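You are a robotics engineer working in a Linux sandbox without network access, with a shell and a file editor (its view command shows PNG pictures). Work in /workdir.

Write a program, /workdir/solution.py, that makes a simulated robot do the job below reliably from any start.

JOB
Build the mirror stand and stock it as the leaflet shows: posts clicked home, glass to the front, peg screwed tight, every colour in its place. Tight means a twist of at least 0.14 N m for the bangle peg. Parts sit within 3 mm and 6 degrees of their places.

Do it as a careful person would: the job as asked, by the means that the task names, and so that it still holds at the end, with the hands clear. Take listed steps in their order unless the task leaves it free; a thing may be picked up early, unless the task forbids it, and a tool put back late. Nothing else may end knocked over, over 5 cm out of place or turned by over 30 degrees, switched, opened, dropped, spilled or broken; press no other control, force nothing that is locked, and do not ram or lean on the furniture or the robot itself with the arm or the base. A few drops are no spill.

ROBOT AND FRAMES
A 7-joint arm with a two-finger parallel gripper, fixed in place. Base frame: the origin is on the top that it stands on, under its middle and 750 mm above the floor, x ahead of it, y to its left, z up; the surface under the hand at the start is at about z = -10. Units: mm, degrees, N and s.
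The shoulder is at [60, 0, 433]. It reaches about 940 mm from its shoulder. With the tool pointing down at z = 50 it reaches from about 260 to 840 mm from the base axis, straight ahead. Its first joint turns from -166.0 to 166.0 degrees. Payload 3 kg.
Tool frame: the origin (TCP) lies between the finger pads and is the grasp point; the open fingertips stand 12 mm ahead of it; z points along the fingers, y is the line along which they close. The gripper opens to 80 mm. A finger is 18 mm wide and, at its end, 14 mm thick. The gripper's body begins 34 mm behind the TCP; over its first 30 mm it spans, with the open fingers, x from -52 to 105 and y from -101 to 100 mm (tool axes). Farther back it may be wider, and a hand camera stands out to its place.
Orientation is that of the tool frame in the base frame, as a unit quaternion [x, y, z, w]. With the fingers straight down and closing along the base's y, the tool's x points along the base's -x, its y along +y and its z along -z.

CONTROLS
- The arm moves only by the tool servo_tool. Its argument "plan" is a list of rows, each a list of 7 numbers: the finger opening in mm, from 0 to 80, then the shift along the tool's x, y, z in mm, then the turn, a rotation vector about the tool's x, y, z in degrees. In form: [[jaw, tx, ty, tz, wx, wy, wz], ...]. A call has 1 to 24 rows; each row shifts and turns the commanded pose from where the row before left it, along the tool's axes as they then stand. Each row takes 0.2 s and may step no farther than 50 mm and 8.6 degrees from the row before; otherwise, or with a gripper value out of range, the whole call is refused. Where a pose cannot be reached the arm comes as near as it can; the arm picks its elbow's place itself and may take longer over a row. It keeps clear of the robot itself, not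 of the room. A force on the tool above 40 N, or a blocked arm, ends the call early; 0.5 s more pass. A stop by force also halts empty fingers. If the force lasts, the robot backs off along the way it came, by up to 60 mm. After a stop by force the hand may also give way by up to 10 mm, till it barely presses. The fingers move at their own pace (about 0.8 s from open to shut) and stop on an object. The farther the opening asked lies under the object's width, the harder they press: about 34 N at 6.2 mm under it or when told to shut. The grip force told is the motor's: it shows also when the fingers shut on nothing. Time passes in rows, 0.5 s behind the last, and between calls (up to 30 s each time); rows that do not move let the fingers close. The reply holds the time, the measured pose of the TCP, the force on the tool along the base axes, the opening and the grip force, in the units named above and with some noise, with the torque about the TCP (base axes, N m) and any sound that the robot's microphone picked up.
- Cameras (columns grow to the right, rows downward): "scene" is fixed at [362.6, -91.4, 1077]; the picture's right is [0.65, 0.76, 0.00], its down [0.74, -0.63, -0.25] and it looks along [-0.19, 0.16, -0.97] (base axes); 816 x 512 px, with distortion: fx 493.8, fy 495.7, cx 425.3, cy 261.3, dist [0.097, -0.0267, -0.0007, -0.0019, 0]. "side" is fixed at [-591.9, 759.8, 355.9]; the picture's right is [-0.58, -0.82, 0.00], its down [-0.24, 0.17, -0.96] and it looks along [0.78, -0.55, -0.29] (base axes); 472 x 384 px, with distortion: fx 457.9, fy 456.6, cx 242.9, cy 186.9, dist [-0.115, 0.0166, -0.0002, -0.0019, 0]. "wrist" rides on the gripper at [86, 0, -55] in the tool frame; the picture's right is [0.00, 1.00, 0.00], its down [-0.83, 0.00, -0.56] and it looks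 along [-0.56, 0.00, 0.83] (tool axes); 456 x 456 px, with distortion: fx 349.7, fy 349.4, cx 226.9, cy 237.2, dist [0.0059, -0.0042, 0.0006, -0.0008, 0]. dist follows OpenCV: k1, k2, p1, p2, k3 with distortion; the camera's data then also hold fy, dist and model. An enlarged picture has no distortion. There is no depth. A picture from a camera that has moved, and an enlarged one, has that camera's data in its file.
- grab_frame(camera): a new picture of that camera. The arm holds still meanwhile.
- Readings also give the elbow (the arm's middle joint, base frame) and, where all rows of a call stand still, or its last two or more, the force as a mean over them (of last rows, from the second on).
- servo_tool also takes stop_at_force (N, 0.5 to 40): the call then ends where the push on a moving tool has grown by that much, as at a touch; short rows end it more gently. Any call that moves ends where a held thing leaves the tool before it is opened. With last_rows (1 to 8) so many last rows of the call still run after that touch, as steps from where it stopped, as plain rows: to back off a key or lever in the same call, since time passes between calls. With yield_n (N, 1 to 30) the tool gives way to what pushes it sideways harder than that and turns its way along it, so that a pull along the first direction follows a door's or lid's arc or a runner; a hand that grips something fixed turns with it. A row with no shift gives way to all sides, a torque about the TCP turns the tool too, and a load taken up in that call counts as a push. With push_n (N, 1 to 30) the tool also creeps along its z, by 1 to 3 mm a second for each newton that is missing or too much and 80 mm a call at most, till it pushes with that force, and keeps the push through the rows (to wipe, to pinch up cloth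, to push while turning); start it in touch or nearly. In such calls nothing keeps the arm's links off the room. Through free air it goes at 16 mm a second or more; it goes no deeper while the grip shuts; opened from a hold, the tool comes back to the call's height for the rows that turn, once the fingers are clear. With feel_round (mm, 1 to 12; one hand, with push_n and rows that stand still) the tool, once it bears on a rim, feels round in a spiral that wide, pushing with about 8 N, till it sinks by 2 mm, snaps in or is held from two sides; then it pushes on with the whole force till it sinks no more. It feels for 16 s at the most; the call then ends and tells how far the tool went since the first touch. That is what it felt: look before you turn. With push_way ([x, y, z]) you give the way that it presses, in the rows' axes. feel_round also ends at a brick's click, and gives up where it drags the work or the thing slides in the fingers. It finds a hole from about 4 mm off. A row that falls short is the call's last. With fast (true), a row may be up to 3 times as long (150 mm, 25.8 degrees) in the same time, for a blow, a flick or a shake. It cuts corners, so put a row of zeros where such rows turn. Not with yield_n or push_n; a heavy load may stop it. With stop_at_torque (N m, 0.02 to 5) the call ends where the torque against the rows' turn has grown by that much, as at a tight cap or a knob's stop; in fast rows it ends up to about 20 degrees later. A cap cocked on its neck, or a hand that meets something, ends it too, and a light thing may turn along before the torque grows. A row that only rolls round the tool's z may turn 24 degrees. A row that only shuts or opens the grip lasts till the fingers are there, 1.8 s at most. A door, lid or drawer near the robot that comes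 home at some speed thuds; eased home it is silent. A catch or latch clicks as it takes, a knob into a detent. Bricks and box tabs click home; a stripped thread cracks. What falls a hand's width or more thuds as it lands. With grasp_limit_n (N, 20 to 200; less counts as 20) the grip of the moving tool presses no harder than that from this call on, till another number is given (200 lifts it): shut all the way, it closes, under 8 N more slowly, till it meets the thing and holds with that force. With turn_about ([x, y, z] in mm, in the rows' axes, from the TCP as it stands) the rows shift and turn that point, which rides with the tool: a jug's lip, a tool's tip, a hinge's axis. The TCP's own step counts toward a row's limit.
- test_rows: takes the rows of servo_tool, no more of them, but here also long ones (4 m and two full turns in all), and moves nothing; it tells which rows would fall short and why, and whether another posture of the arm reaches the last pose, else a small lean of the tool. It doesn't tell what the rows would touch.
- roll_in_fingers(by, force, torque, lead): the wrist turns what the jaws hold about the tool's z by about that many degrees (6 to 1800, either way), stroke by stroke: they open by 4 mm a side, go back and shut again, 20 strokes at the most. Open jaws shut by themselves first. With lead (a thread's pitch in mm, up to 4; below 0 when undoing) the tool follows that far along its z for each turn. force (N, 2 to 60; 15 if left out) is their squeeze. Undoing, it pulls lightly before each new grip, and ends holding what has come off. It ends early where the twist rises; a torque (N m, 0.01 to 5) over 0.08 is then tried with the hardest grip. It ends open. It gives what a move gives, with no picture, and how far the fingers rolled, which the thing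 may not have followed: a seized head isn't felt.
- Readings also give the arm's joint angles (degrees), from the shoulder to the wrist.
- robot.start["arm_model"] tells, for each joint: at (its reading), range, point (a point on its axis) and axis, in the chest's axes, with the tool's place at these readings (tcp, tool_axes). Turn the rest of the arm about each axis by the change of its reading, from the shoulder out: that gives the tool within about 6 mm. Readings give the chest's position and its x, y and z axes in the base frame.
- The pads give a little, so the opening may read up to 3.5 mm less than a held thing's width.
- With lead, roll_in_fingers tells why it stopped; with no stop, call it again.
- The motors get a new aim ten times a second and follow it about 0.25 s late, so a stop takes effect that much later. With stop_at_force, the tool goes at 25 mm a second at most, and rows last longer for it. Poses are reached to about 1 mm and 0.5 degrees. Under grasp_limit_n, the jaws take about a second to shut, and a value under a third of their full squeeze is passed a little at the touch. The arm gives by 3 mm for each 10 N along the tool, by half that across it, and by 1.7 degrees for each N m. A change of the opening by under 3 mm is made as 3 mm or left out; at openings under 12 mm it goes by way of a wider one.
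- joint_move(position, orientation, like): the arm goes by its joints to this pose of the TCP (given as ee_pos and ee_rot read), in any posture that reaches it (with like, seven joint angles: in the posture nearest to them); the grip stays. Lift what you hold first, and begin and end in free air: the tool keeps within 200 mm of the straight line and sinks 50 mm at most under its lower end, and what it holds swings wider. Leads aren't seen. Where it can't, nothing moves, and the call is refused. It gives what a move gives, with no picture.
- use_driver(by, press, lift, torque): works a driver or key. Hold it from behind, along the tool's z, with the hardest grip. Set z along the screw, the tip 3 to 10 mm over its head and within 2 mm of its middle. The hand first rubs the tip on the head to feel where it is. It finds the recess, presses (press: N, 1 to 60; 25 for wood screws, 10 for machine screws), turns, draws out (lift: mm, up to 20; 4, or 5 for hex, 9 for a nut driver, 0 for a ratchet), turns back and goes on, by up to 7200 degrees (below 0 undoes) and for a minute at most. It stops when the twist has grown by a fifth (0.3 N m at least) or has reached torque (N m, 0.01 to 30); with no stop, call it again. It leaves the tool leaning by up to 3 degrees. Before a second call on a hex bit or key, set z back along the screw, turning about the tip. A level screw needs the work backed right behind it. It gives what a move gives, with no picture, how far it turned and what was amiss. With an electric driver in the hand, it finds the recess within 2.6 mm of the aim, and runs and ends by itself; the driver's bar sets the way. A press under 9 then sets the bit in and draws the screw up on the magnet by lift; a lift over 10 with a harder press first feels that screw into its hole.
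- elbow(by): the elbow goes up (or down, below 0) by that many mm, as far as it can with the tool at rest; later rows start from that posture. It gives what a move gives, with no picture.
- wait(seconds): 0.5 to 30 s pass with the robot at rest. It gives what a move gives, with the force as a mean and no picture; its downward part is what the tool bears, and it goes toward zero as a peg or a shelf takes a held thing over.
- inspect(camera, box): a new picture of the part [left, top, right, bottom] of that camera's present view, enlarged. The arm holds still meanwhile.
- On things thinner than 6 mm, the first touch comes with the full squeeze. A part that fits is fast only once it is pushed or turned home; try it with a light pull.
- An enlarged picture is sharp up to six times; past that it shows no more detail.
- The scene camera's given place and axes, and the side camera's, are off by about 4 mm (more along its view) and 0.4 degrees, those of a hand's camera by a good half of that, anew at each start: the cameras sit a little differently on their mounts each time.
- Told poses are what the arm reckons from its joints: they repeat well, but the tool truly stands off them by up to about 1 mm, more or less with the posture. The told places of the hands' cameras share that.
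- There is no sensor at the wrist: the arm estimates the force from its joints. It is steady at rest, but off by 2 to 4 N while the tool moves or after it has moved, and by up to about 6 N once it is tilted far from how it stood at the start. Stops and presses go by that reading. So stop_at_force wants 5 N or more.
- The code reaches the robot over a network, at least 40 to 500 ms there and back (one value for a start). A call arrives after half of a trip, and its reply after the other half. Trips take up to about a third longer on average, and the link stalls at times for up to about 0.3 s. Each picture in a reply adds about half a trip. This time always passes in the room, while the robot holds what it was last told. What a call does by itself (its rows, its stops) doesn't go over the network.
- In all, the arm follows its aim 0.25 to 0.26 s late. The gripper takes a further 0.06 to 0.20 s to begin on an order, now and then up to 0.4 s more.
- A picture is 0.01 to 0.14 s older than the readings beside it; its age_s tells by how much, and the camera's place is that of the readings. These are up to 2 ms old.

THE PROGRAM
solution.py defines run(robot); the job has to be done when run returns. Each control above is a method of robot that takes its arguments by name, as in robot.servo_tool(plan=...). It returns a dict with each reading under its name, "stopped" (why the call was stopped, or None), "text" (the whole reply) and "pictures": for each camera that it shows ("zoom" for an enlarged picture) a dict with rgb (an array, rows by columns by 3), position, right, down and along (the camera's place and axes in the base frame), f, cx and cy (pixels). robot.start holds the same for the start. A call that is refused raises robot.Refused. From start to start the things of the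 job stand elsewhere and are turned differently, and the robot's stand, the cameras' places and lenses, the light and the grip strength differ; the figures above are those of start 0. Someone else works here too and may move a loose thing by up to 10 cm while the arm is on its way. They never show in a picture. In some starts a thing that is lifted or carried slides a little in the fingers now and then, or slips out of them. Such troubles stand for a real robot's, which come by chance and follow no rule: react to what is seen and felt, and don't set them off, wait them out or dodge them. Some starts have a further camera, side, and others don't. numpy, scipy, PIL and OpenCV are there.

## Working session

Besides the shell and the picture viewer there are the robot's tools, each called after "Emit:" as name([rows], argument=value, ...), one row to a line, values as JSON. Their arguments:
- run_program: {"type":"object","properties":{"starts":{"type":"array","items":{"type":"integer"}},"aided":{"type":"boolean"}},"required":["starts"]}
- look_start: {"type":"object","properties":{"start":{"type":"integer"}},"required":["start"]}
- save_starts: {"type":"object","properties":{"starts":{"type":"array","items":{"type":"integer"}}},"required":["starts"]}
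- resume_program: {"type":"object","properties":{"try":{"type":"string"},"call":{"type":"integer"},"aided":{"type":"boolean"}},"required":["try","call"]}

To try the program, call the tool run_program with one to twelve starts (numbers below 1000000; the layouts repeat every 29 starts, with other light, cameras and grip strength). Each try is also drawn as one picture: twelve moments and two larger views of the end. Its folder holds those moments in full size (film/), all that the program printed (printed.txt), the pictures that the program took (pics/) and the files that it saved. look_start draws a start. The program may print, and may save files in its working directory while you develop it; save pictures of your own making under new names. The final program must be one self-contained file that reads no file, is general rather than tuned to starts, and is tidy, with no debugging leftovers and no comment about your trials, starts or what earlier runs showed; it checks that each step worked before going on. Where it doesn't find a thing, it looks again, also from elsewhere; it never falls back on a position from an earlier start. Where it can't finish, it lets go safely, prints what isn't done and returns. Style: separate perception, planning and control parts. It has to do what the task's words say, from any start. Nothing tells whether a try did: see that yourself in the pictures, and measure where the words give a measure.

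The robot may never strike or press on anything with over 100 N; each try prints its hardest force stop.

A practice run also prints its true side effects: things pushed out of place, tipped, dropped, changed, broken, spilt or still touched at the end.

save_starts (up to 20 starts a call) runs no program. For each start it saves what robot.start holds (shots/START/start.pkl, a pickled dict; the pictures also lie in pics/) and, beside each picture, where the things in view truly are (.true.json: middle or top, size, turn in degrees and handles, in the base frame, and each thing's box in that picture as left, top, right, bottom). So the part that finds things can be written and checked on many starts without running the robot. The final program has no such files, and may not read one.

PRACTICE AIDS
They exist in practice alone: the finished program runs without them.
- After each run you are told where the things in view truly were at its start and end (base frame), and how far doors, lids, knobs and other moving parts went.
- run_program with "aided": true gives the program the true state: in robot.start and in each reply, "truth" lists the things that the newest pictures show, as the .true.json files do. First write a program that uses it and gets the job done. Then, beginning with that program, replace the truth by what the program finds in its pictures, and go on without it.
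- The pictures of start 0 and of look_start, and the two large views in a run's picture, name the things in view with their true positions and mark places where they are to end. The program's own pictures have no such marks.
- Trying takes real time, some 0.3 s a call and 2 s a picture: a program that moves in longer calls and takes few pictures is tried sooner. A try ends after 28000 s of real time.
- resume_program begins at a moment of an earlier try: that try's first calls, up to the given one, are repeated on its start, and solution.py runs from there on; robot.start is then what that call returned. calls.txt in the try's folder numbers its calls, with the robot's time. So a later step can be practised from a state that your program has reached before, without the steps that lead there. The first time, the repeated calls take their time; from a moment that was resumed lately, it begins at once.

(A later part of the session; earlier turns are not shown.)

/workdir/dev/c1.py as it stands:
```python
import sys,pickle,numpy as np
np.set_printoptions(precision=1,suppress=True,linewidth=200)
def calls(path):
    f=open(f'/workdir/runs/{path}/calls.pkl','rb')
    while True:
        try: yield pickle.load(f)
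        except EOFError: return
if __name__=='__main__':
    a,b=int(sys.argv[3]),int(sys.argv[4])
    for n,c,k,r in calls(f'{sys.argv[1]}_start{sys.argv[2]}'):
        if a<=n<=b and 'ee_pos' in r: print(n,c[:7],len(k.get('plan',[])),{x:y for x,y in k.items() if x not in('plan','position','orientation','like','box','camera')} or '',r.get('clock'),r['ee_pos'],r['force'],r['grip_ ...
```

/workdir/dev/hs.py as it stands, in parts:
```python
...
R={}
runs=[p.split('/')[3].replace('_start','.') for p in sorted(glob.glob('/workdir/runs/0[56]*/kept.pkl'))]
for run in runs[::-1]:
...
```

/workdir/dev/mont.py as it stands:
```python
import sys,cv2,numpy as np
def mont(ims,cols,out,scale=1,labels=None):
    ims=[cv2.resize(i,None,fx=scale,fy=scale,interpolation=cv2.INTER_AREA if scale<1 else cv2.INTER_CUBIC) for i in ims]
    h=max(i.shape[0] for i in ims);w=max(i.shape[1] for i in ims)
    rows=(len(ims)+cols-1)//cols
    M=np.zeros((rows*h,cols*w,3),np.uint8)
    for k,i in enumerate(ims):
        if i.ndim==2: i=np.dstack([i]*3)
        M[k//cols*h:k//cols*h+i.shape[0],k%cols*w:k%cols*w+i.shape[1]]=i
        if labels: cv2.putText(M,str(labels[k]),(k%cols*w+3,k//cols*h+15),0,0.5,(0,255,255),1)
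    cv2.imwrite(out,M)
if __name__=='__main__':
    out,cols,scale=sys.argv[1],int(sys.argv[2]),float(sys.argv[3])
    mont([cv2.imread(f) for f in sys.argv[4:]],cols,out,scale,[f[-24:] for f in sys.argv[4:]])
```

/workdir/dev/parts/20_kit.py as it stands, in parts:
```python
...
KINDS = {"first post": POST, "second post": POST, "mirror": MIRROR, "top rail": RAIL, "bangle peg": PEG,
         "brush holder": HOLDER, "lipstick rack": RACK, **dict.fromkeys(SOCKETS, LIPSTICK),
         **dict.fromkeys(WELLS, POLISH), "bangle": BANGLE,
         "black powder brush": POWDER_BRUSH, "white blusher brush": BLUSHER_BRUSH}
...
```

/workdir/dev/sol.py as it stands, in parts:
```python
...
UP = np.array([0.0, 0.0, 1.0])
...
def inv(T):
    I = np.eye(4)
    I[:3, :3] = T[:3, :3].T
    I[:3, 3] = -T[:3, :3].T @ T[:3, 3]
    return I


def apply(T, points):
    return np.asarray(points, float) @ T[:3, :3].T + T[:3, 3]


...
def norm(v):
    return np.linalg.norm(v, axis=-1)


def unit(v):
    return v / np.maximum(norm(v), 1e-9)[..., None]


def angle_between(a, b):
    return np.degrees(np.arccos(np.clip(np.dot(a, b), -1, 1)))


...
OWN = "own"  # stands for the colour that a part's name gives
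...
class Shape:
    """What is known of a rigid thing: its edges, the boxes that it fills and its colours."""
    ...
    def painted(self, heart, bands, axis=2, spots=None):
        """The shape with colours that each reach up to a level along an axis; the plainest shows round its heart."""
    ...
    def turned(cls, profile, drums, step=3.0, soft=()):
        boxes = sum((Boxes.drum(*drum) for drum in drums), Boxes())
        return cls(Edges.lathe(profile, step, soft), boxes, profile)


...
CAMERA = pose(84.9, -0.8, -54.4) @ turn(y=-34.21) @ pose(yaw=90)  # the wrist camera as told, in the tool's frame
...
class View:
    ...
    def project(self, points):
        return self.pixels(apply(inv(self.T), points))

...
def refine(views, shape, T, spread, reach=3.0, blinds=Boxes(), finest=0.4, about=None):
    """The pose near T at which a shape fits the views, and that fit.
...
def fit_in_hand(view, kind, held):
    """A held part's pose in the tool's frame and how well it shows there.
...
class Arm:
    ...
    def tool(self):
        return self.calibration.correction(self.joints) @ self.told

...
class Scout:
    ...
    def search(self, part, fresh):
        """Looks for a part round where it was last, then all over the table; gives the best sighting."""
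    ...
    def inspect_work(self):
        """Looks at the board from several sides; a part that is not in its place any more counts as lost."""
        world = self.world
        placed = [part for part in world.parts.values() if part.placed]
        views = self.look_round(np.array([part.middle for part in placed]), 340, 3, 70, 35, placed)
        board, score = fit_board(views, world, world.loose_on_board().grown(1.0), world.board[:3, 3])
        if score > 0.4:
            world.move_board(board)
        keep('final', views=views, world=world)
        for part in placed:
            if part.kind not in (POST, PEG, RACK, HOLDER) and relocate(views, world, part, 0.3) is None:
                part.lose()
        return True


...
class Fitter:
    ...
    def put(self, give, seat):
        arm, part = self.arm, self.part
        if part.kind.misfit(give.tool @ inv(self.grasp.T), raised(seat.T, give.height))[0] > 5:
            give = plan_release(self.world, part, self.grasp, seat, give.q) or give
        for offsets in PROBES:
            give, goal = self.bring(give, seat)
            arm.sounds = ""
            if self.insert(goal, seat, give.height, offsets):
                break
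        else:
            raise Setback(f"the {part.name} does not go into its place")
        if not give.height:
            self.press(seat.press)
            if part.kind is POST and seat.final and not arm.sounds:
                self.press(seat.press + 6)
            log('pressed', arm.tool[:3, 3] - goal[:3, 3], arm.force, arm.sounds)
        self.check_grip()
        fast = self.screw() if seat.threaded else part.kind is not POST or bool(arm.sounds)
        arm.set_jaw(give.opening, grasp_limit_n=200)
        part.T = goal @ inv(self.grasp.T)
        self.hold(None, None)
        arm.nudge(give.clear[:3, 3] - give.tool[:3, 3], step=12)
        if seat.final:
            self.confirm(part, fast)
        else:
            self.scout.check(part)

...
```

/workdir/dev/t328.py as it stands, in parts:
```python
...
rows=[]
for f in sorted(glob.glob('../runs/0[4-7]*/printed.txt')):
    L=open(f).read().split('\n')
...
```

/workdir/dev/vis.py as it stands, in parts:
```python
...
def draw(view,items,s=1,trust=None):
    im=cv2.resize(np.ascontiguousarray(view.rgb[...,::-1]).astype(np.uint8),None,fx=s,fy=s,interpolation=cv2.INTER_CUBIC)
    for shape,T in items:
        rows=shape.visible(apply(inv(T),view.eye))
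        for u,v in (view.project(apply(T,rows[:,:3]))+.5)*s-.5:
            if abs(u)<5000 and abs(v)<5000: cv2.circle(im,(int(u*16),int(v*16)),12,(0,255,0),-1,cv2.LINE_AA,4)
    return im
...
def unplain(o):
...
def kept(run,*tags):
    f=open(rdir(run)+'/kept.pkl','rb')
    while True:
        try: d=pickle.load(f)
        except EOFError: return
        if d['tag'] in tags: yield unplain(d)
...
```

```bash
cd /workdir/dev && cat > t328b.py <<'EOF'
from sol import *
import glob,re,collections,pickle,os
rows=[]
for f in sorted(glob.glob('../runs/0[4-7]*/printed.txt')):
    L=open(f).read().split('\n')
    idx=[i for i,l in enumerate(L) if '] == ' in l]+[len(L)]
    todo=[]
    for a,b in zip(idx,idx[1:]):
        m=re.search(r'\[(\d+)\] == ([a-z ]+) .*lean ([\d.]+) \[(.*?)\] h ([\d.]+)',L[a])
        if m and float(m[3])>25 and ('r brush' in m[2] or 'post' in m[2]):
            seg=L[a:b];n=sum('] above' in l for l in seg);bad=any('does not go' in l or 'not in its place' in l for l in seg)
            if n: todo.append((int(m[1]),m[2].split()[-1],round(float(m[3])),round(float(m[4].split()[2])),n,bad))
    kp=f.replace('printed.txt','kept.pkl')
    if todo and os.path.exists(kp):
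        H=[];fh=open(kp,'rb')
        while True:
            try: d=pickle.load(fh)
            except Exception: break
            if d['tag']=='held': H.append((d['n'],d['T']))
        for t in todo:
            T=next((T for n,T in H if n>t[0]),None)
            if T is None: continue
            p=(inv(CAMERA)@T)[:3,3];ang=np.degrees(np.arctan2(p[1],p[2]))
            rows.append((t[1],t[2],t[3],'blind' if ang<-30 else 'far' if ang>20 else 'mid',t[4],t[5],f.split('/')[2]))
st=collections.defaultdict(list)
for r in rows: st[r[:4]].append(r)
for k,v in sorted(st.items()): print(k,len(v),'bad',sum(r[5] for r in v),[r[4] for r in v if r[4]>1])
EOF
timeout 550 python3 t328b.py
```

```text
('brush', 45, 67, 'mid') 1 bad 1 []
('brush', 45, 82, 'mid') 28 bad 1 [2, 19, 8]
('brush', 60, 112, 'blind') 21 bad 6 [3, 2, 2, 19, 11, 11, 19, 2, 36, 19, 18, 19]
('brush', 90, 10, 'mid') 1 bad 0 []
('brush', 90, 20, 'far') 5 bad 0 []
('brush', 90, 20, 'mid') 1 bad 0 []
('brush', 90, 35, 'far') 10 bad 0 []
('brush', 90, 45, 'far') 2 bad 0 []
('brush', 90, 52, 'far') 3 bad 0 []
('brush', 90, 59, 'far') 2 bad 0 []
('brush', 90, 66, 'far') 1 bad 0 []
('brush', 90, 80, 'far') 73 bad 0 [14]
('brush', 90, 80, 'mid') 2 bad 0 []
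('brush', 90, 111, 'blind') 11 bad 2 [19, 5]
('brush', 90, 111, 'far') 19 bad 0 [16, 8]
('brush', 90, 112, 'blind') 5 bad 0 []
('brush', 90, 112, 'far') 5 bad 0 []
('post', 30, 125, 'mid') 7 bad 0 [3]
('post', 40, 124, 'blind') 4 bad 0 [2]
('post', 50, 124, 'blind') 2 bad 0 []
('post', 90, 94, 'blind') 1 bad 0 []
('post', 110, 131, 'far') 1 bad 0 []
```

```bash
cd /workdir/dev && cat > t328c.py <<'EOF'
from sol import *
import glob,re,collections,pickle,os
np.set_printoptions(precision=1,suppress=True,linewidth=200)
st=collections.defaultdict(list);save=[]
for kp in sorted(glob.glob('../runs/0[67]*/kept.pkl')):
    fh=open(kp,'rb')
    while True:
        try: d=pickle.load(fh)
        except Exception: break
        if d['tag']=='held' and d['name'].endswith('r brush'):
            t=[t for t in d['truth'] if t['name']==d['name']]
            if not t: continue
            T=d['T'];W=d['view']['tool']@T
            if W[2,2]<0.9: continue
            p=(inv(CAMERA)@T)[:3,3];ang=np.degrees(np.arctan2(p[1],p[2]))
            e=np.array(t[0]['centre'])-apply(W,(0,0,61.5));y=d['view']['tool'][:3,1];x=np.cross(y,W[:3,2])
            G=inv(T);lean=angle_between(G[:3,2],-UP)
            key=(int(round(lean/15)*15),G[2,3]>95,'blind' if ang<-30 else 'far' if ang>20 else 'mid')
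            st[key].append((e@x,e@y,e@W[:3,2],kp.split('/')[2],d['n']))
            if key[2]=='blind': save.append((kp.split('/')[2],d))
pickle.dump(save,open('blind.pkl','wb'))
for k,v in sorted(st.items()):
    a=np.array([r[:3] for r in v]);print(k,len(v),np.median(a,0),1.48*np.median(abs(a-np.median(a,0)),0))
    if k[2]=='blind': print('   ',' '.join(f'{r[3][-3:]}:{r[0]:.1f},{r[1]:.1f}' for r in v))
EOF
timeout 550 python3 t328c.py; sed -n 378,392p parts/30_view.py; grep -n "def track_board" -A28 parts/62_eyes.py
```

```text
(0, np.True_, 'mid') 127 [-0.1  0.2  1.2] [0.5 0.5 0.5]
(15, np.True_, 'mid') 3 [-1.1 -0.   2.3] [0.4 0.  0. ]
(45, np.False_, 'mid') 30 [0.9 0.2 1.3] [0.6 0.4 0.5]
(45, np.True_, 'blind') 2 [-3.2 -0.5  1. ] [0.5 0.4 0.3]
    328:-2.8,-0.7 328:-3.5,-0.2
(60, np.True_, 'blind') 29 [-3.2 -0.2  0.7] [1.5 0.4 0.7]
    244:-1.3,0.9 246:-3.7,0.3 246:-3.4,-0.2 246:-2.2,0.6 246:-3.2,0.7 246:-1.1,0.3 250:-2.5,0.5 250:-3.6,0.4 254:-3.9,-0.2 254:-4.4,-0.5 254:-4.6,-0.7 270:-1.7,-0.4 270:-2.7,-0.3 270:-1.4,0.8 273:-1.8,-0.4 266:-1.8,-0.5 283:-2.3,0.2 279:-5.4,-0.8 279:-5.7,-0.2 279:-6.0,-0.4 279:-2.8,0.2 279:-4.2,-0.6 279:-4.3,-0.2 328:-3.0,-0.4 328:-4.2,-0.4 328:1.2,-0.1 328:-0.5,-0.0 328:-3.5,-0.1 328:-3.9,-0.5
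(75, np.False_, 'far') 1 [ 0.  -0.8  1.7] [0. 0. 0.]
(75, np.True_, 'blind') 2 [-4.5  0.   0.8] [0.2 0.6 0.5]
    328:-4.4,-0.4 328:-4.6,0.5
(90, np.False_, 'far') 47 [-0.2  0.1  1.5] [0.3 0.4 0.5]
    best, score, evidence = T, 0.0, 0.0
    for doubt, spread, poses in guesses():
        for guess in poses:
            found, fit = refine(views, shape, guess, spread, 3.0, about=(0, 0, 0))
            if fit.score - doubt > score and fit.evidence > evidence:
                best, score, evidence = found, fit.score - doubt, evidence or 0.7 * fit.evidence
    return pads @ best, score


def fit_closely(view, part, blinds, seat=None):
    """A part's pose in a close view, or None if it does not show.

    A part that stands free may be off sideways, and one in a seat may sit too high.
    """
    shape = part.kind.shape
191:    def track_board(self, part):
192-        """Brings the board's pose up to date if the camera faces a part's seat; tells whether it showed from here."""
193-        world, boxes = self.world, part.kind.shape.boxes
194-        points = apply(world.seat(part).T, boxes.corners() * (1, 1, 0))
195-        view = self.arm.look(points, 70)
196-        if view.inside(view.project(points)).mean() < 0.25:
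197-            return False
198-        blinds = world.loose_on_board() + (Boxes() if part.T is None else boxes.at(part.T))
199-        board, score = fit_board([view], world, (blinds + self.load.at(view.tool)).grown(1.0), points.mean(0))
200-        log('board', score, board[:3, 3] - world.board[:3, 3], yaw_of(inv(world.board) @ board))
201-        keep('seat', view=view, T=board, T0=world.board, blinds=blinds, shape=world.assembly())
202-        if score > 0.45:
203-            world.move_board(board)
204-        else:
205-            self.find_board()
206-        return score > 0.45
207-
208-    def find_board(self):
209-        """Brings the board's pose up to date by wide views, even if it has slid far."""
210-        world = self.world
211-        views = self.look_round(BOARD.boxes.at(world.board).corners(), 340, 3, 110)
212-        board, score = fit_board(views, world, world.loose_on_board().grown(1.0), world.board[:3, 3], 120, 36)
213-        log('board again', score, board[:3, 3] - world.board[:3, 3], yaw_of(inv(world.board) @ board))
214-        if score > 0.4:
215-            world.move_board(board)
216-
217-    def check(self, part, seat=None):
218-        """Takes a part's pose from a close look, from elsewhere if it is hidden here; tells whether it is there."""
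219-        shape, blinds = part.kind.shape, self.world.obstacles(part).grown(-0.5)
```

```bash
cd /workdir/dev && cat > t328d.py <<'EOF'
from sol import *
import glob,re,collections,pickle,os
from scipy.ndimage import map_coordinates,gaussian_filter1d
np.set_printoptions(precision=2,suppress=True,linewidth=200)
Z=np.array([5,8,12,20,28,36,44,52,60,68,75,80,86,95,100,105,110])
R=np.interp(Z,[0,4,71.5,89,111],[4.4,6.55,6.55,7.1,15.8]);RW=np.interp(Z,[0,4,71.5,89,111],[4.4,6.55,6.55,7.1,10.8])
st=collections.defaultdict(list);keepd=[]
for kp in sorted(glob.glob('../runs/0[67]*/kept.pkl')):
    fh=open(kp,'rb')
    while True:
        try: d=pickle.load(fh)
        except Exception: break
        if d['tag']=='held' and d['name'].endswith('r brush'):
            keepd.append((kp.split('/')[2],{k:v for k,v in d.items() if k!='solids'}))
            v=d['view'];T=d['T'];p=(inv(CAMERA)@T)[:3,3];ang=np.degrees(np.arctan2(p[1],p[2]))
            G=inv(T);lean=angle_between(G[:3,2],-UP)
            key=(d['name'][:5],int(round(lean/15)*15),bool(G[2,3]>95),'blind' if ang<-30 else 'far' if ang>20 else 'mid')
            C=inv(v['T'])@v['tool']@T;im=cv2.imdecode(v['png'],1).astype(float);out=[]
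            for z,r in zip(Z,R if 'black' in d['name'] else RW):
                c=apply(C,(0,0,z));lat=unit(np.cross(c,C[:3,2]));e=[]
                for s in (-1,1):
                    t=np.arange(r-2,r+2,0.03);P=c[None,None]+s*t[:,None,None]*lat+np.linspace(-1.5,1.5,5)[None,:,None]*C[:3,2];uv=v['centre']+v['f']*P[...,:2]/P[...,2:]
                    if uv.min()<0 or uv.max()>im.shape[0]-1: e.append(np.nan);continue
                    I=np.array([map_coordinates(im[...,k],[uv[...,1],uv[...,0]],order=1).mean(1) for k in range(3)]).T
                    g=norm(gaussian_filter1d(I,5,axis=0,order=1));e.append(t[g.argmax()] if g.max()>0.5 else np.nan)
                out.append(np.mean(e))
            st[key].append(out)
pickle.dump(keepd,open('heldb.pkl','wb'))
print(Z);print(R)
import warnings;warnings.simplefilter('ignore')
for k,v in sorted(st.items()):
    if len(v)>5: print(k,len(v),'\n',np.nanmedian(v,0))
EOF
timeout 550 python3 t328d.py; cat vis.py | head -40
```

```text
[  5   8  12  20  28  36  44  52  60  68  75  80  86  95 100 105 110]
[ 6.55  6.55  6.55  6.55  6.55  6.55  6.55  6.55  6.55  6.55  6.66  6.82  7.01  9.47 11.45 13.43 15.4 ]
('black', 0, True, 'mid') 35 
 [ 6.5   6.49  6.13  6.46  6.4   6.28  6.38  6.38  6.38  6.47  6.75  7.02  7.33 10.5  12.76 14.93 16.18]
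('black', 60, True, 'blind') 48 
 [  nan  6.72  6.75  6.68  6.67  6.61  6.59  6.56  6.55  6.53  6.69  6.65  6.99  9.6  11.69 14.16 15.59]
('black', 90, False, 'far') 90 
 [ 7.13  6.9   6.81  6.49  6.53  6.46  6.44  6.43  6.99  6.47  6.96  6.85  7.31 10.61 12.13 14.13 16.28]
('black', 90, True, 'blind') 15 
 [  nan   nan   nan   nan  6.46  6.59  6.55  6.53  6.5   6.47  6.55  6.84  7.33  9.91 12.14 14.05 16.12]
('black', 90, True, 'far') 15 
 [  nan   nan   nan   nan   nan   nan   nan  6.33  6.17  6.43  6.75  7.04  7.98 10.76 12.01 13.14 16.12]
('white', 0, True, 'mid') 92 
 [ 6.58  6.56  6.58  6.58  6.53  6.47  6.43  6.46  6.47  6.19  6.69  6.96  7.29  8.25 10.29  9.6  10.76]
('white', 45, False, 'mid') 30 
 [6.61 6.61 6.6  6.57 6.56 6.53 6.52 6.47 6.46 6.4  6.45 7.09 7.35 7.97 8.82  nan  nan]
('white', 90, False, 'far') 7 
 [ 7.15  7.17  6.93  6.63  6.56  6.47  6.58  6.58  6.86  7.03  6.81  7.04  7.36  8.58  9.41 10.42 10.99]
from sol import *
from mont import mont
import pickle,json,glob
def load_pic(path):
    d=json.load(open(path[:-4]+'.json'));d['rgb']=cv2.imread(path)[...,::-1];return d
def draw(view,items,s=1,trust=None):
    im=cv2.resize(np.ascontiguousarray(view.rgb[...,::-1]).astype(np.uint8),None,fx=s,fy=s,interpolation=cv2.INTER_CUBIC)
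    for shape,T in items:
        rows=shape.visible(apply(inv(T),view.eye))
        for u,v in (view.project(apply(T,rows[:,:3]))+.5)*s-.5:
            if abs(u)<5000 and abs(v)<5000: cv2.circle(im,(int(u*16),int(v*16)),12,(0,255,0),-1,cv2.LINE_AA,4)
    return im
def ortho(view,T,x0,x1,y0,y1,res,grid=10):
    xs=np.arange(x0,x1,res);ys=np.arange(y1,y0,-res);X,Y=np.meshgrid(xs,ys)
    im=sample(view.rgb,view.project(apply(T,np.dstack([X,Y,0*X]))))[...,::-1]
    im=np.ascontiguousarray(255*(im/255)**.75).astype(np.uint8)
    if grid:
      o=im.copy()
      for g in np.arange(np.ceil(x0/grid)*grid,x1,grid):
        u=int(round((g-x0)/res));cv2.line(o,(u,0),(u,9999),(0,255,0),1)
      for g in np.arange(np.ceil(y0/grid)*grid,y1,grid):
        u=int(round((y1-g)/res));cv2.line(o,(0,u),(9999,u),(0,255,0),1)
      im=cv2.addWeighted(im,.75,o,.25,0)
      for g in np.arange(np.ceil(x0/grid)*grid,x1,grid): cv2.putText(im,'%g'%g,(int((g-x0)/res)+1,10),0,.33,(0,255,255))
      for g in np.arange(np.ceil(y0/grid)*grid,y1,grid): cv2.putText(im,'%g'%g,(0,int((y1-g)/res)-1),0,.33,(0,255,255))
    return im
def revive(d,mount=None):
    v=View.__new__(View);v.__dict__.update(d);v.blinds=Boxes();v._edge_maps={}
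    if mount is not None: v.T=v.told@mount
    return v
def unplain(o):
    if isinstance(o,list): return [unplain(x) for x in o]
    if not isinstance(o,dict): return o
    if '_b' in o: return Boxes(o['T'],o['half'])
    if '_s' in o: return Shape(Edges(np.pad(o['rows'],((0,0),(0,14-o['rows'].shape[1])))),unplain(o['boxes']))
    if '_v' in o:
        t=o['told'];v=View(dict(right=t[:3,0],down=t[:3,1],along=t[:3,2],position=t[:3,3],f=o['f'],cx=o['centre'][0],cy=o['centre'][1],rgb=cv2.imdecode(o['png'],1)))
        v.T=o['T'];v.tool=o.get('tool');v.joints=o.get('joints');v.blinds=unplain(o['blinds']);return v
    if '_w' in o:
        W=World();W.__dict__.update(o['f'])
```

```bash
cd /workdir/dev && cat > t328e.py <<'EOF'
from vis import *
np.set_printoptions(precision=1,suppress=True,linewidth=200)
H=pickle.load(open('heldb.pkl','rb'));ims=[];lab=[]
for run,d in H:
    if run=='073_start328' and d['n'] in (568,587):
        v=unplain(d['view']);k=KINDS[d['name']]
        t=[t for t in d['truth'] if t['name']==d['name']][0]
        for key in ('T0','T'):
            ims.append(draw(v,[(k.shape,v.tool@d[key])],1.5));lab.append(f"{d['n']} {key}")
            print(d['n'],key,apply(inv(v.tool),t['centre'])-apply(d[key],(0,0,62.7)),t['tilt'],angle_between((v.tool@d[key])[:3,2],UP))
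mont(ims,2,'v/m.png',1,lab)
EOF
python3 t328e.py; grep -n "def turned" -A26 parts/20_kit.py | cut -d- -f2-; grep -n "^def refine" -A45 parts/30_view.py | cut -d- -f2-
```

```text
568 T0 [-0.3 -0.4  0.8] 91 84.96757071401548
568 T [ 1.2 -0.1 -3. ] 91 88.85685553560245
587 T0 [ 1.  -0.4 -2.1] 6 3.7001760764032667
587 T [ 1.5 -0.4 -2.6] 6 3.3203884486752946
56:    def turned(cls, profile, drums, step=3.0, soft=()):
        boxes = sum((Boxes.drum(*drum) for drum in drums), Boxes())
        return cls(Edges.lathe(profile, step, soft), boxes, profile)


# The board's frame lies in the middle of its top: x to the right, y to the back.
BOARD_HALF, BOARD_THICKNESS = (170, 75), 21.0
MORTISES = ((-88, 55), (88, 55))
STUD = (125, -25)
STUD_HEIGHT, STUD_COLLAR, STUD_PITCH, STUD_TURNS = 13.0, 1.5, 1.15, 3
HOLDER_POCKET = (-135, -22)
RACK_POCKET = (-32, -35)
WELLS = {"teal nail polish": (62, -48), "yellow nail polish": (62, 0)}
POCKET_DEPTH = 11.0
SOCKETS = {"red lipstick": -49.5, "pink lipstick": -16.5, "orange lipstick": 16.5, "purple lipstick": 49.5}
SOCKET_DEPTH = 24.0
BRUSH_HOLES = {"black powder brush": 20, "white blusher brush": -20}
BRUSH_HOLE_DEPTH = 41.0
TENON, POST_TOP, PIN_TOP = 12.0, 138.0, 148.0
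CHAMFER = 0.7

# A tray's frame lies in the middle of its floor, turned about like the board's.
TRAY_HALF = (115, 135)
TRAY_FLOOR, TRAY_RIM = 6.0, 4.0
POST_STANDS = ((0, -5), (-60, -5))
MIRROR_STAND = (0, 95)
RAIL_STAND = (0, -90, 8)
213:def refine(views, shape, T, spread, reach=3.0, blinds=Boxes(), finest=0.4, about=None):
    """The pose near T at which a shape fits the views, and that fit.

    spread gives the expected error along the base axes and about them, at a point or the shape's middle.
    """
    middle = pose(*(apply(T, shape.edges.points.mean(0)) if about is None else about))
    local, cameras = inv(middle) @ T, [inv(view.T) @ middle for view in views]

    def scene(x):
        moved = twist(x) @ local
        return [(view, shape, camera @ moved) for view, camera in zip(views, cameras)]

    fit = Fit(scene, np.maximum(spread, 1e-3), reach, blinds, finest)
    return middle @ twist(fit.x) @ local, fit


def disc_grid(radius, step):
    line = np.arange(-(radius // step), radius // step + 1) * step
    grid = np.array([(x, y, 0.0) for x in line for y in line])
    return grid[norm(grid) <= radius]


def colour_scores(views, shape, own, T, shifts=np.zeros((1, 3)), blinds=Boxes(), spots=None):
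    """For each shift of a pose, the share of a shape's spots that show their colours."""
    spots = shape.spots if spots is None else spots
    total, count = np.zeros(len(shifts)), np.zeros(len(shifts))
    for view in views if len(spots) else ():
        eye = apply(inv(T), view.eye)
        fronts = spots + (eye - spots) * shape.boxes.front(spots, eye)[:, None]
        names, fronts = shape.colours_at(fronts, own), apply(T, fronts)
        uv = view.pixels(apply(inv(view.T), fronts) + (shifts @ view.T[:3, :3])[:, None])
        shown = view.inside(uv) & ~(blinds + view.blinds).hide(fronts, view.eye)
        for name in set(names):
            total += (sample(view.likeness(name), uv[:, names == name]) * shown[:, names == name]).sum(1)
        count += shown.sum(1)
    return total / (count + 0.15 * len(spots)) if len(spots) else np.full(len(shifts), 0.8)


def edge_scores(views, shape, T, shifts, step, blinds=Boxes(), most=90):
    """For each shift of a pose, how well a shape's edges show to within half a step."""
    total, weight = np.zeros(len(shifts)), np.zeros(len(shifts))
    for view in views:
        rows = shape.visible(apply(inv(T), view.eye))
        rows = rows[np.linspace(0, len(rows) - 1, min(most, len(rows))).astype(int)]
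        points = apply(T, rows[:, :3])
        shown = ~(blinds + view.blinds).hide(points, view.eye)
```

View /workdir/dev/v/m.png

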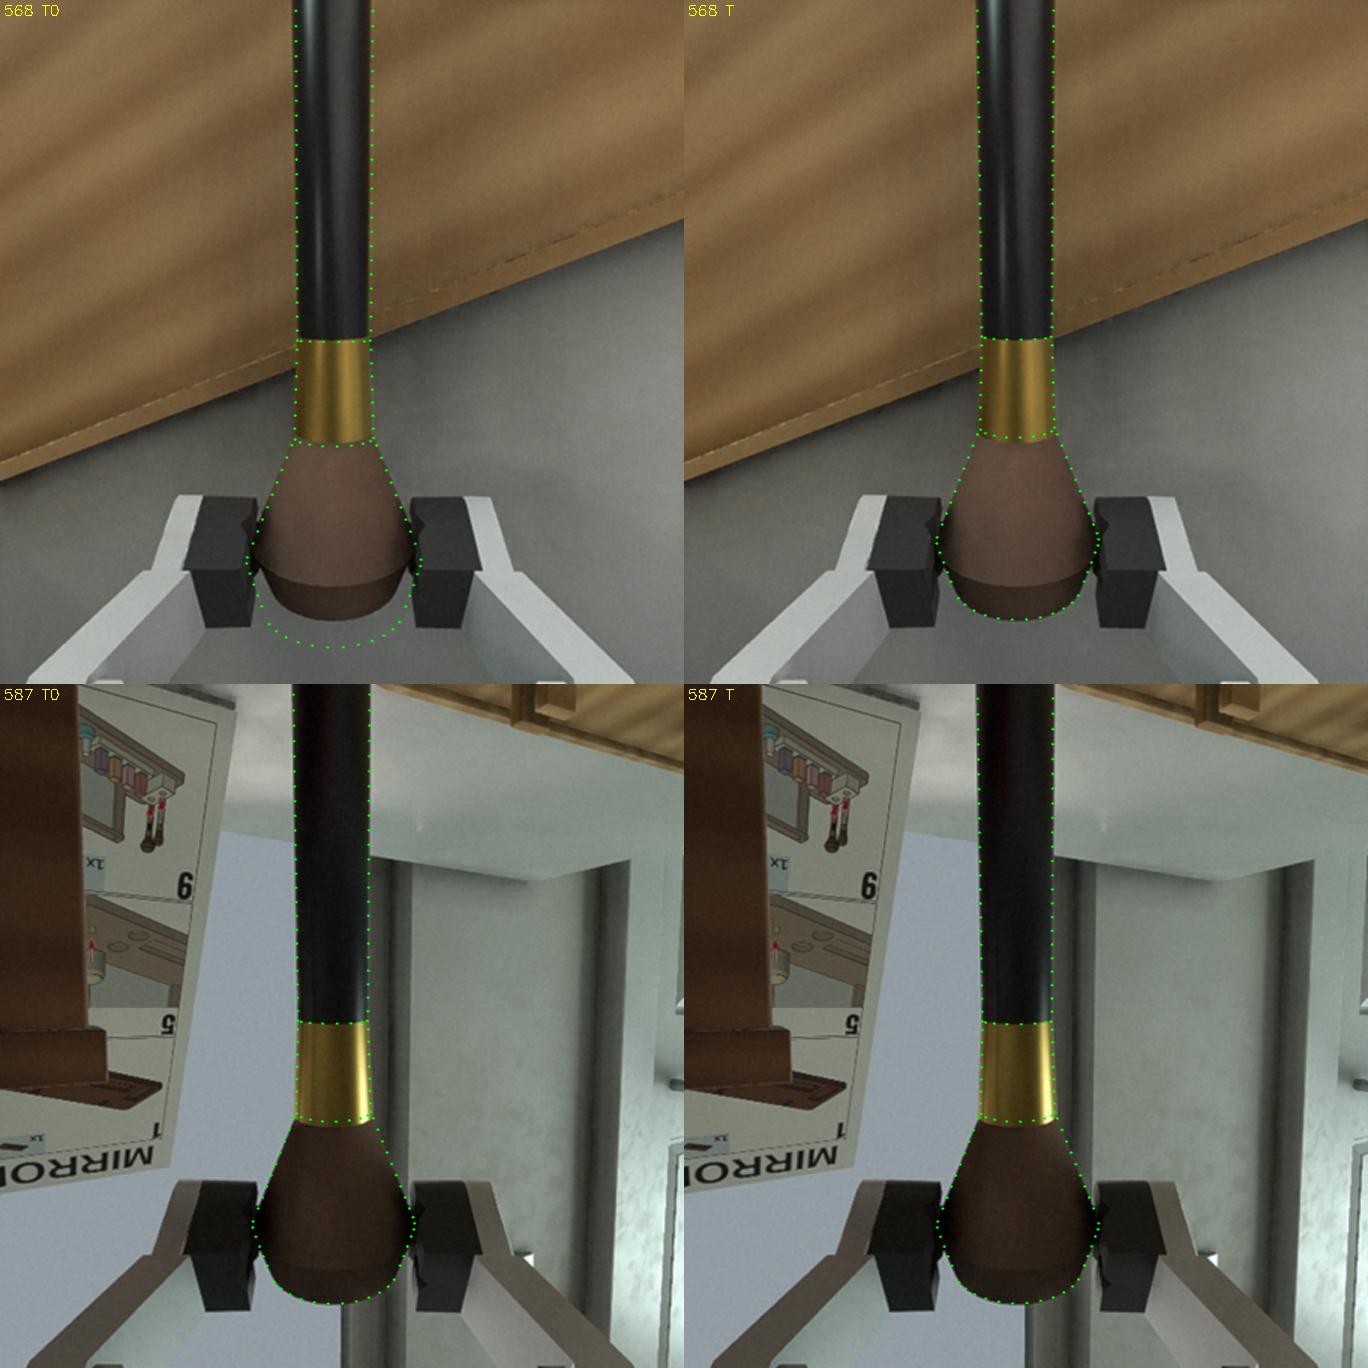

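```bash
cd /workdir/dev && grep -n "def lathe" -A22 parts/10_geom.py | cut -d- -f2-; cat > t328f.py <<'EOF'
from vis import *
import collections,time
np.set_printoptions(precision=2,suppress=True,linewidth=200)
H=pickle.load(open('heldb.pkl','rb'));G=collections.defaultdict(list);last={}
for run,d in H:
    t=[t for t in d['truth'] if t['name']==d['name']]
    first=d['n']-last.get((run,d['name']),-99)>25 and not np.allclose(d['T0'],last.get((run,d['name'],1),0));last[run,d['name']]=d['n'];last[run,d['name'],1]=d['T']
    if not t or not first: continue
    e=norm(apply(inv(d['view']['tool']),t[0]['centre'])-apply(d['T0'],(0,0,62.7)))
    T=d['T0'];p=(inv(CAMERA)@T)[:3,3];ang=np.degrees(np.arctan2(p[1],p[2]));g=inv(T)
    if e<1.6: G[d['name'][:5],int(round(angle_between(g[:3,2],-UP)/15)*15),bool(g[2,3]>95),'blind' if ang<-30 else 'far' if ang>20 else 'mid'].append(d)
print({k:len(v) for k,v in G.items()})
S=[(k,unplain(d['view']),d) for k,v in G.items() for d in v[:5]]
def shape(x,head):
    prof=[(x[0],0),(x[1],x[2]),(x[3],x[4]),(x[5],x[6]),(head+x[7],x[8]),(x[9]*head/16,x[10])]
    return Shape.turned(prof,[(6.7,0,91),((7+head)/2,91,102),(head-1,102,117),(0.8*head,117,122)],2.5,soft=(1,4))
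def score(x,show=False):
    sh={'black':shape(x,16),'white':shape(x,11)};r=collections.defaultdict(list)
    for k,v,d in S:
        T,fit=refine([v],sh[k[0]],v.tool@d['T0'],(.4,.4,.4,.4,.4,.4),1.5,finest=0.3);r[k].append(fit.score)
    if show: print({k:round(float(np.mean(a)),2) for k,a in r.items()})
    return np.mean(sum(r.values(),[]))
x=np.array([4.4,6.55,4,6.55,71.5,7.1,89,-.2,111,12.8,120.3]);t0=time.time();best=score(x,True);print(best,time.time()-t0)
x[8],x[9],x[10]=110,11.5,118.5;best=score(x,True);print(best)
step=np.array([.4,.1,1,.1,.6,.15,.6,.2,.8,.6,.8])
for it in range(4):
    for i in (8,9,10,7,5,6,3,4,1,0,2):
        for s in (1,-1):
            ok=False
            while time.time()-t0<480:
                y=x.copy();y[i]+=s*step[i];c=score(y)
                if c>best: x,best,ok=y,c,True
                else: break
            if ok: break
    print(it,best,x,flush=True)
    if it: step/=2
score(x,True)
EOF
timeout 570 python3 t328f.py
```

```text
263:    def lathe(cls, profile, step=3.0, soft=()):
        """A turned solid from its (radius, height) profile; corners listed in soft show no crease."""
        p = np.array(profile, float)
        normals = [(0, -1)] + [tuple(unit(np.array([d[1], -d[0]]))) for d in np.diff(p, axis=0)] + [(0, 1)]
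        parts = [cls.circle(r, z, normals[k], normals[k + 1], step, k in soft) for k, (r, z) in enumerate(p)]
        c, s = np.cos(np.radians(5)), np.sin(np.radians(5))
        rib = cls()
        for (r0, z0), (r1, z1), (nr, nz) in zip(p, p[1:], normals[1:]):
            if z1 - z0 > 2:
                rib += cls.line((r0, 0, z0), (r1, 0, z1), (nr * c, nr * s, nz), (nr * c, -nr * s, nz), step, True, 0.5)
        parts += [rib.at(pose(yaw=a)) for a in range(0, 360, 10)]
        return cls(np.vstack([part.rows for part in parts]))
{('black', 0, True, 'mid'): 15, ('white', 0, True, 'mid'): 39, ('black', 90, False, 'far'): 25, ('black', 90, True, 'blind'): 4, ('black', 60, True, 'blind'): 11, ('white', 90, False, 'far'): 2, ('black', 90, True, 'far'): 5, ('white', 45, False, 'mid'): 6}
{('black', 0, True, 'mid'): 0.74, ('white', 0, True, 'mid'): 0.75, ('black', 90, False, 'far'): 0.8, ('black', 90, True, 'blind'): 0.72, ('black', 60, True, 'blind'): 0.71, ('white', 90, False, 'far'): 0.81, ('black', 90, True, 'far'): 0.8, ('white', 45, False, 'mid'): 0.73}
0.7531067346564719 0.3306598663330078
{('black', 0, True, 'mid'): 0.62, ('white', 0, True, 'mid'): 0.7, ('black', 90, False, 'far'): 0.6, ('black', 90, True, 'blind'): 0.68, ('black', 60, True, 'blind'): 0.6, ('white', 90, False, 'far'): 0.65, ('black', 90, True, 'far'): 0.61, ('white', 45, False, 'mid'): 0.73}
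0.6469439435113378
0 0.6775033406513767 [  4.4    6.55   4.     6.35  71.5    7.1   89.6   -0.2  110.8   11.5  118.5 ]
1 0.6917735688787595 [  1.2    6.55   4.     6.35  71.5    7.1   89.6   -0.4  110.8   11.5  119.3 ]
2 0.6977358888542683 [  1.2    6.55   4.     6.35  71.5    7.1   89.6   -0.3  111.2   11.5  119.3 ]
3 0.6997039489046143 [  1.2    6.55   4.     6.35  71.5    7.1   89.75  -0.3  111.6   11.5  119.3 ]
{('black', 0, True, 'mid'): 0.63, ('white', 0, True, 'mid'): 0.73, ('black', 90, False, 'far'): 0.69, ('black', 90, True, 'blind'): 0.74, ('black', 60, True, 'blind'): 0.71, ('white', 90, False, 'far'): 0.7, ('black', 90, True, 'far'): 0.64, ('white', 45, False, 'mid'): 0.76}
```

```bash
cd /workdir/dev && cat > t328g.py <<'EOF'
src=open('t328f.py').read().split('def score')[0];exec(src)
ims=[];lab=[]
for k,v in G.items():
    d=v[1];v=unplain(d['view']);T=v.tool@d['T0'];c=v.project(apply(T,np.array([[0,0,103.]])))[0]
    r=int(26*v.f/apply(inv(v.T)@T,(0,0,103))[2]);s=170/r
    v.rgb=255*(v.rgb/255)**.7
    im=draw(v,[(KINDS[d['name']].shape,T)],s);im=np.pad(im,((200,200),(200,200),(0,0)));u,w=(c*s+200).astype(int)
    ims.append(im[w-170:w+170,u-170:u+170]);lab.append(str(k))
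mont(ims,4,'v/m.png',1,lab)
EOF
python3 t328g.py
```

```text
{('black', 0, True, 'mid'): 15, ('white', 0, True, 'mid'): 39, ('black', 90, False, 'far'): 25, ('black', 90, True, 'blind'): 4, ('black', 60, True, 'blind'): 11, ('white', 90, False, 'far'): 2, ('black', 90, True, 'far'): 5, ('white', 45, False, 'mid'): 6}
```

View /workdir/dev/v/m.png

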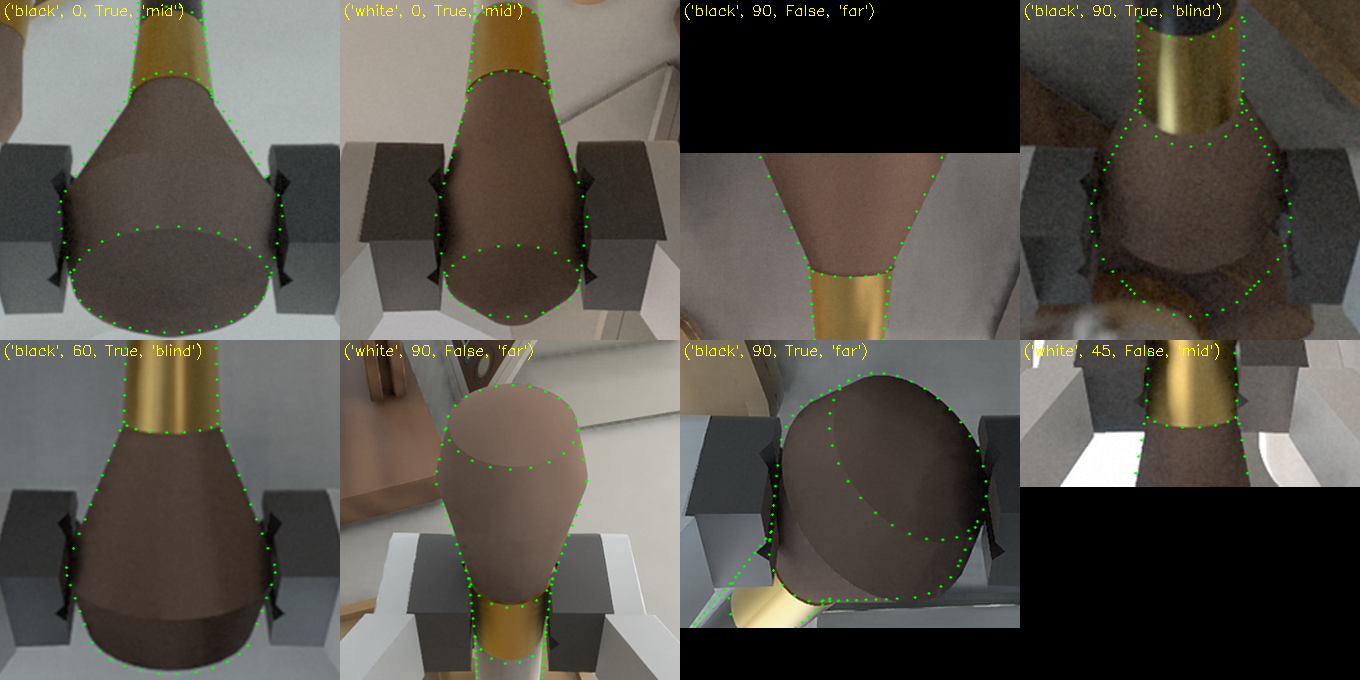

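```bash
cd /workdir/dev && sed -i '/^x\[8\],x\[9\],x\[10\]=110/d; s/for d in v\[:5\]\]/for d in v[:9] if not (k[1]==90 and k[2])]/; s/(.4,.4,.4,.4,.4,.4),1.5/(.6,.6,.6,.6,.6,.6),2/; s/for i in (8,9,10,7,5,6,3,4,1,0,2)/for i in (3,7,8,9,10,5,6,4,1)/' t328f.py && cat >> t328f.py <<'EOF'
B=pickle.load(open('blind.pkl','rb'));kind=KINDS['black powder brush'];old=kind.shape
for name,sh in (('old',old),('new',shape(x,16).painted((0, 0, 109), {71: OWN, 89: "gold", np.inf: "bristle"}))):
    kind.shape=sh;E=[]
    for run,d in B:
        v=unplain(d['view']);t=[t for t in d['truth'] if t['name']==d['name']][0]
        T=d['T']
        for _ in range(3): T,sc=fit_in_hand(v,kind,T)
        W=v.tool@T;e=np.array(t['centre'])-apply(W,(0,0,61.5));E.append(e@np.cross(v.tool[:3,1],W[:3,2]))
    print(name,np.round(E,1))
EOF
timeout 570 python3 t328f.py
```

```text
{('black', 0, True, 'mid'): 15, ('white', 0, True, 'mid'): 39, ('black', 90, False, 'far'): 25, ('black', 90, True, 'blind'): 4, ('black', 60, True, 'blind'): 11, ('white', 90, False, 'far'): 2, ('black', 90, True, 'far'): 5, ('white', 45, False, 'mid'): 6}
{('black', 0, True, 'mid'): 0.75, ('white', 0, True, 'mid'): 0.78, ('black', 90, False, 'far'): 0.81, ('black', 60, True, 'blind'): 0.76, ('white', 90, False, 'far'): 0.81, ('white', 45, False, 'mid'): 0.73}
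0.7695232590632742 0.5131645202636719
0 0.7970620784950804 [  4.4    6.45   4.     6.45  71.5    7.1   89.6   -0.2  111.    12.8  120.3 ]
1 0.7970620784950804 [  4.4    6.45   4.     6.45  71.5    7.1   89.6   -0.2  111.    12.8  120.3 ]
2 0.7974654085137879 [  4.4    6.45   4.     6.45  71.5    7.1   89.6   -0.2  111.4   12.5  120.3 ]
3 0.8010835863020493 [  4.4    6.48   4.     6.4   71.5    7.1   89.75  -0.25 111.6   12.65 120.3 ]
{('black', 0, True, 'mid'): 0.77, ('white', 0, True, 'mid'): 0.78, ('black', 90, False, 'far'): 0.84, ('black', 60, True, 'blind'): 0.87, ('white', 90, False, 'far'): 0.81, ('white', 45, False, 'mid'): 0.71}
old [-2.7 -4.9 -4.3 -3.9 -3.5 -2.5 -4.  -4.  -3.9 -4.4 -4.7 -2.3 -2.7 -2.  -2.6 -2.8 -3.  -5.4 -5.6 -5.3 -3.  -5.  -4.3 -3.4 -4.4 -4.2 -4.8  1.3  0.3 -3.6 -3.8 -4.  -4.1]
new [-0.7 -3.4 -2.6 -2.1 -1.9 -1.  -2.3 -2.4 -2.3 -2.9 -3.  -0.9 -1.4 -0.7 -1.  -1.2 -1.5 -4.3 -4.2 -3.9 -1.4 -3.4 -2.7 -1.8 -2.8 -2.6 -3.1  0.6  0.1 -1.5 -1.5 -1.9 -2.2]
```

```bash
cd /workdir/dev && grep "^\[8[89][0-9]\]\|^\[90[0-9]\]" ../runs/073_start328/printed.txt | sed 's/  */ /g' | cut -c1-150; python3 c1.py 073 328 889 898; grep -l "brush is not in its place" ../runs/0[4-7]*/printed.txt; sed -n 217,246p parts/62_eyes.py; grep -n "class Seat" -A12 parts/20_kit.py; grep -n "def seat" -A26 parts/20_kit.py
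```

```text
[880] sink True [-1.72 -1.61 39.35] [ 0.8 -0.6 0.5]
[883] above [ 2.13 -5.49 44.15] [-0.06 -0.33 0.3 ] [-0.1 -0.2 -1.1]
[884] sink True [ 2.38 -5.41 38.95] [ 0.4 -0.1 -1. ]
[885] sink False [ 3.09 -5.21 38.66] [-0.4 -1.7 10.4]
[888] above [-2.48 5.61 42.66] [-0.14 -0.27 0.25] [ 1.9 -1.1 -0.8]
[889] sink False [-1.82 5.29 39.07] [ 0.8 -2.1 10.8]
[890] TRUE SLIDE black powder brush [-0.53 -2.84 -1.32]
[890] offset [2.34 0.58 6.37] [-0.51 -0.78 0.37]
[890] sink False [-0.02 6.18 38.17] [ 3. -2. 20.8]
[891] sink False [ 0.79 6.69 37.58] [ 4.9 -2.2 27. ]
[892] TRUE SLIDE black powder brush [-2.01 -1.46 -0.92]
[892] sink False [ 1.89 6.79 35.08] [ 6.4 -2. 28.6]
[893] sink False [ 2.79 6.99 34.78] [ 6.9 -2.4 29.8]
[894] TRUE SLIDE black powder brush [-23.74 8.46 -5.51]
[894] offset [-4.18 -0.68 -5.41] [ 0.13 0.74 -0.36]
[894] sink True [-2.2 6.13 9.5 ] [ 0.7 -0.3 -2.2]
[895] < servo_tool {'heard': 'thud'} 
[898] check black powder brush 0.38 0.19 [-0.03 -0.12 4.67] [ 0.34 0.41 -0.04]
[909] relocate mirror 0.57 0.48 0.06
[909] relocate top rail 0.76 0.87 0.13
[909] relocate red lipstick 0.71 0.76 1.29
[909] relocate pink lipstick 0.71 0.68 0.04
[909] relocate orange lipstick 0.66 0.63 2.4
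[909] relocate purple lipstick 0.63 0.54 0.92
[909] relocate teal nail polish 0.67 0.69 1.25
[909] relocate yellow nail polish 0.64 0.65 0.44
[909] relocate bangle 0.71 0.58 0.14
[909] relocate white blusher brush 0.69 1.08 0.06
889 servo_t 7 {'stop_at_force': 12.0} 1588.7 [626.1, 304.8, 156.5] [0.8, -2.1, 10.8] 29.7   
890 servo_t 4 {'stop_at_force': 12.0} 1590.3 [627.9, 305.7, 155.6] [3.0, -2.0, 20.8] 29.7   
891 servo_t 4 {'stop_at_force': 12.0} 1592.0 [628.7, 306.2, 155.0] [4.9, -2.2, 27.0] 29.7   
892 servo_t 3 {'stop_at_force': 12.0} 1593.4 [629.8, 306.3, 152.5] [6.4, -2.0, 28.6] 29.7   
893 servo_t 1 {'stop_at_force': 12.0} 1594.4 [630.7, 306.5, 152.2] [6.9, -2.4, 29.8] 29.7   
894 servo_t 8 {'stop_at_force': 12.0} 1597.0 [625.7, 305.6, 126.9] [0.7, -0.3, -2.2] 12.7  stopped in row 8: the force on the tool changed by as much as was aske 
895 servo_t 3 {'grasp_limit_n': 200} 1598.6 [625.0, 305.5, 127.0] [1.4, -0.5, -1.9] 39.7   thud
896 servo_t 6  1600.8 [606.2, 353.6, 156.9] [-0.6, -2.0, -3.0] 39.7   
../runs/047_start139/printed.txt
../runs/050_start222/printed.txt
../runs/051_start309/printed.txt
../runs/072_start328/printed.txt
../runs/073_start328/printed.txt
    def check(self, part, seat=None):
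        """Takes a part's pose from a close look, from elsewhere if it is hidden here; tells whether it is there."""
        shape, blinds = part.kind.shape, self.world.obstacles(part).grown(-0.5)
        corners = shape.boxes.at(part.T).corners()
        if shape.hidden(part.T, (self.arm.tool @ CAMERA)[:3, 3], blinds) < 0.75:
            view = self.arm.look(corners)
        else:
            log('hidden', part.name)
            view = self.look_round(corners, 220, 1, 8, ignore=[part])[0]
        T = fit_closely(view, part, blinds, seat)
        if T is None:
            part.missed_at.append(part.middle)
            part.lose()
        else:
            part.T = self.world.squared(part, T) if part.kind is POST else T
        return T is not None

    def inspect_work(self):
        """Looks at the board from several sides; a part that is not in its place any more counts as lost."""
        world = self.world
        placed = [part for part in world.parts.values() if part.placed]
        views = self.look_round(np.array([part.middle for part in placed]), 340, 3, 70, 35, placed)
        board, score = fit_board(views, world, world.loose_on_board().grown(1.0), world.board[:3, 3])
        if score > 0.4:
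            world.move_board(board)
        keep('final', views=views, world=world)
        for part in placed:
            if part.kind not in (POST, PEG, RACK, HOLDER) and relocate(views, world, part, 0.3) is None:
                part.lose()
        return True
375:class Seat:
376-    """A place for a part: its pose there, how far above it starts to enter, and how far it may be left to sink."""
377-
378-    def __init__(self, T, entry=0.0, sink=0.0, press=8.0, threaded=False):
379-        self.T, self.entry, self.sink, self.press, self.threaded = T, entry, sink, press, threaded
380-        self.final = False
381-
382-    def on(self, board):
383-        seat = copy.copy(self)
384-        seat.T, seat.final = board @ self.T, True
385-        return seat
386-
387-
438:    def seat(self, part):
439-        return SEATS[part.name].on(self.board)
440-
441-    def depth_in_seat(self, part, T):
442-        """How far a part at T has entered its seat; 0 if it is elsewhere."""
443-        seat = self.seat(part)
444-        off = apply(inv(seat.T), T[:3, 3])
445-        return max(0.0, seat.entry - off[2]) * (norm(off[:2]) < 4.5 and part.kind.misfit(T, seat.T)[1] < 10)
446-
447-    def stands(self, part):
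448-        """The poses that a part would have in the stands on the trays."""
449-        places = {POST: POST_STANDS, RAIL: [RAIL_STAND], MIRROR: [(*MIRROR_STAND, 0, yaw) for yaw in HALVES]}
450-        return ([self.parts_tray @ pose(*place) for place in places.get(part.kind, ())]
451-                + [self.stock_tray @ pose(*xy) for xy in BRUSH_STANDS.values() if part.name in BRUSH_STANDS])
452-
453-    def squared(self, post, T):
454-        """A post's pose, turned like its stand if it is in one; the turn of so slim a part shows poorly."""
455-        for stand in self.stands(post):
456-            if max(np.divide(POST.misfit(T, stand), (5, 7))) < 1:
457-                return shifted(POST.aligned(stand, T), apply(T, POST_TOP * UP) - apply(stand, POST_TOP * UP))
458-        return T
459-
460-    @property
461-    def tops(self):
462-        return (self.parts_tray, TRAY_HALF), (self.stock_tray, TRAY_HALF), (self.board, BOARD_HALF)
463-
464-    def floor(self, points):
```

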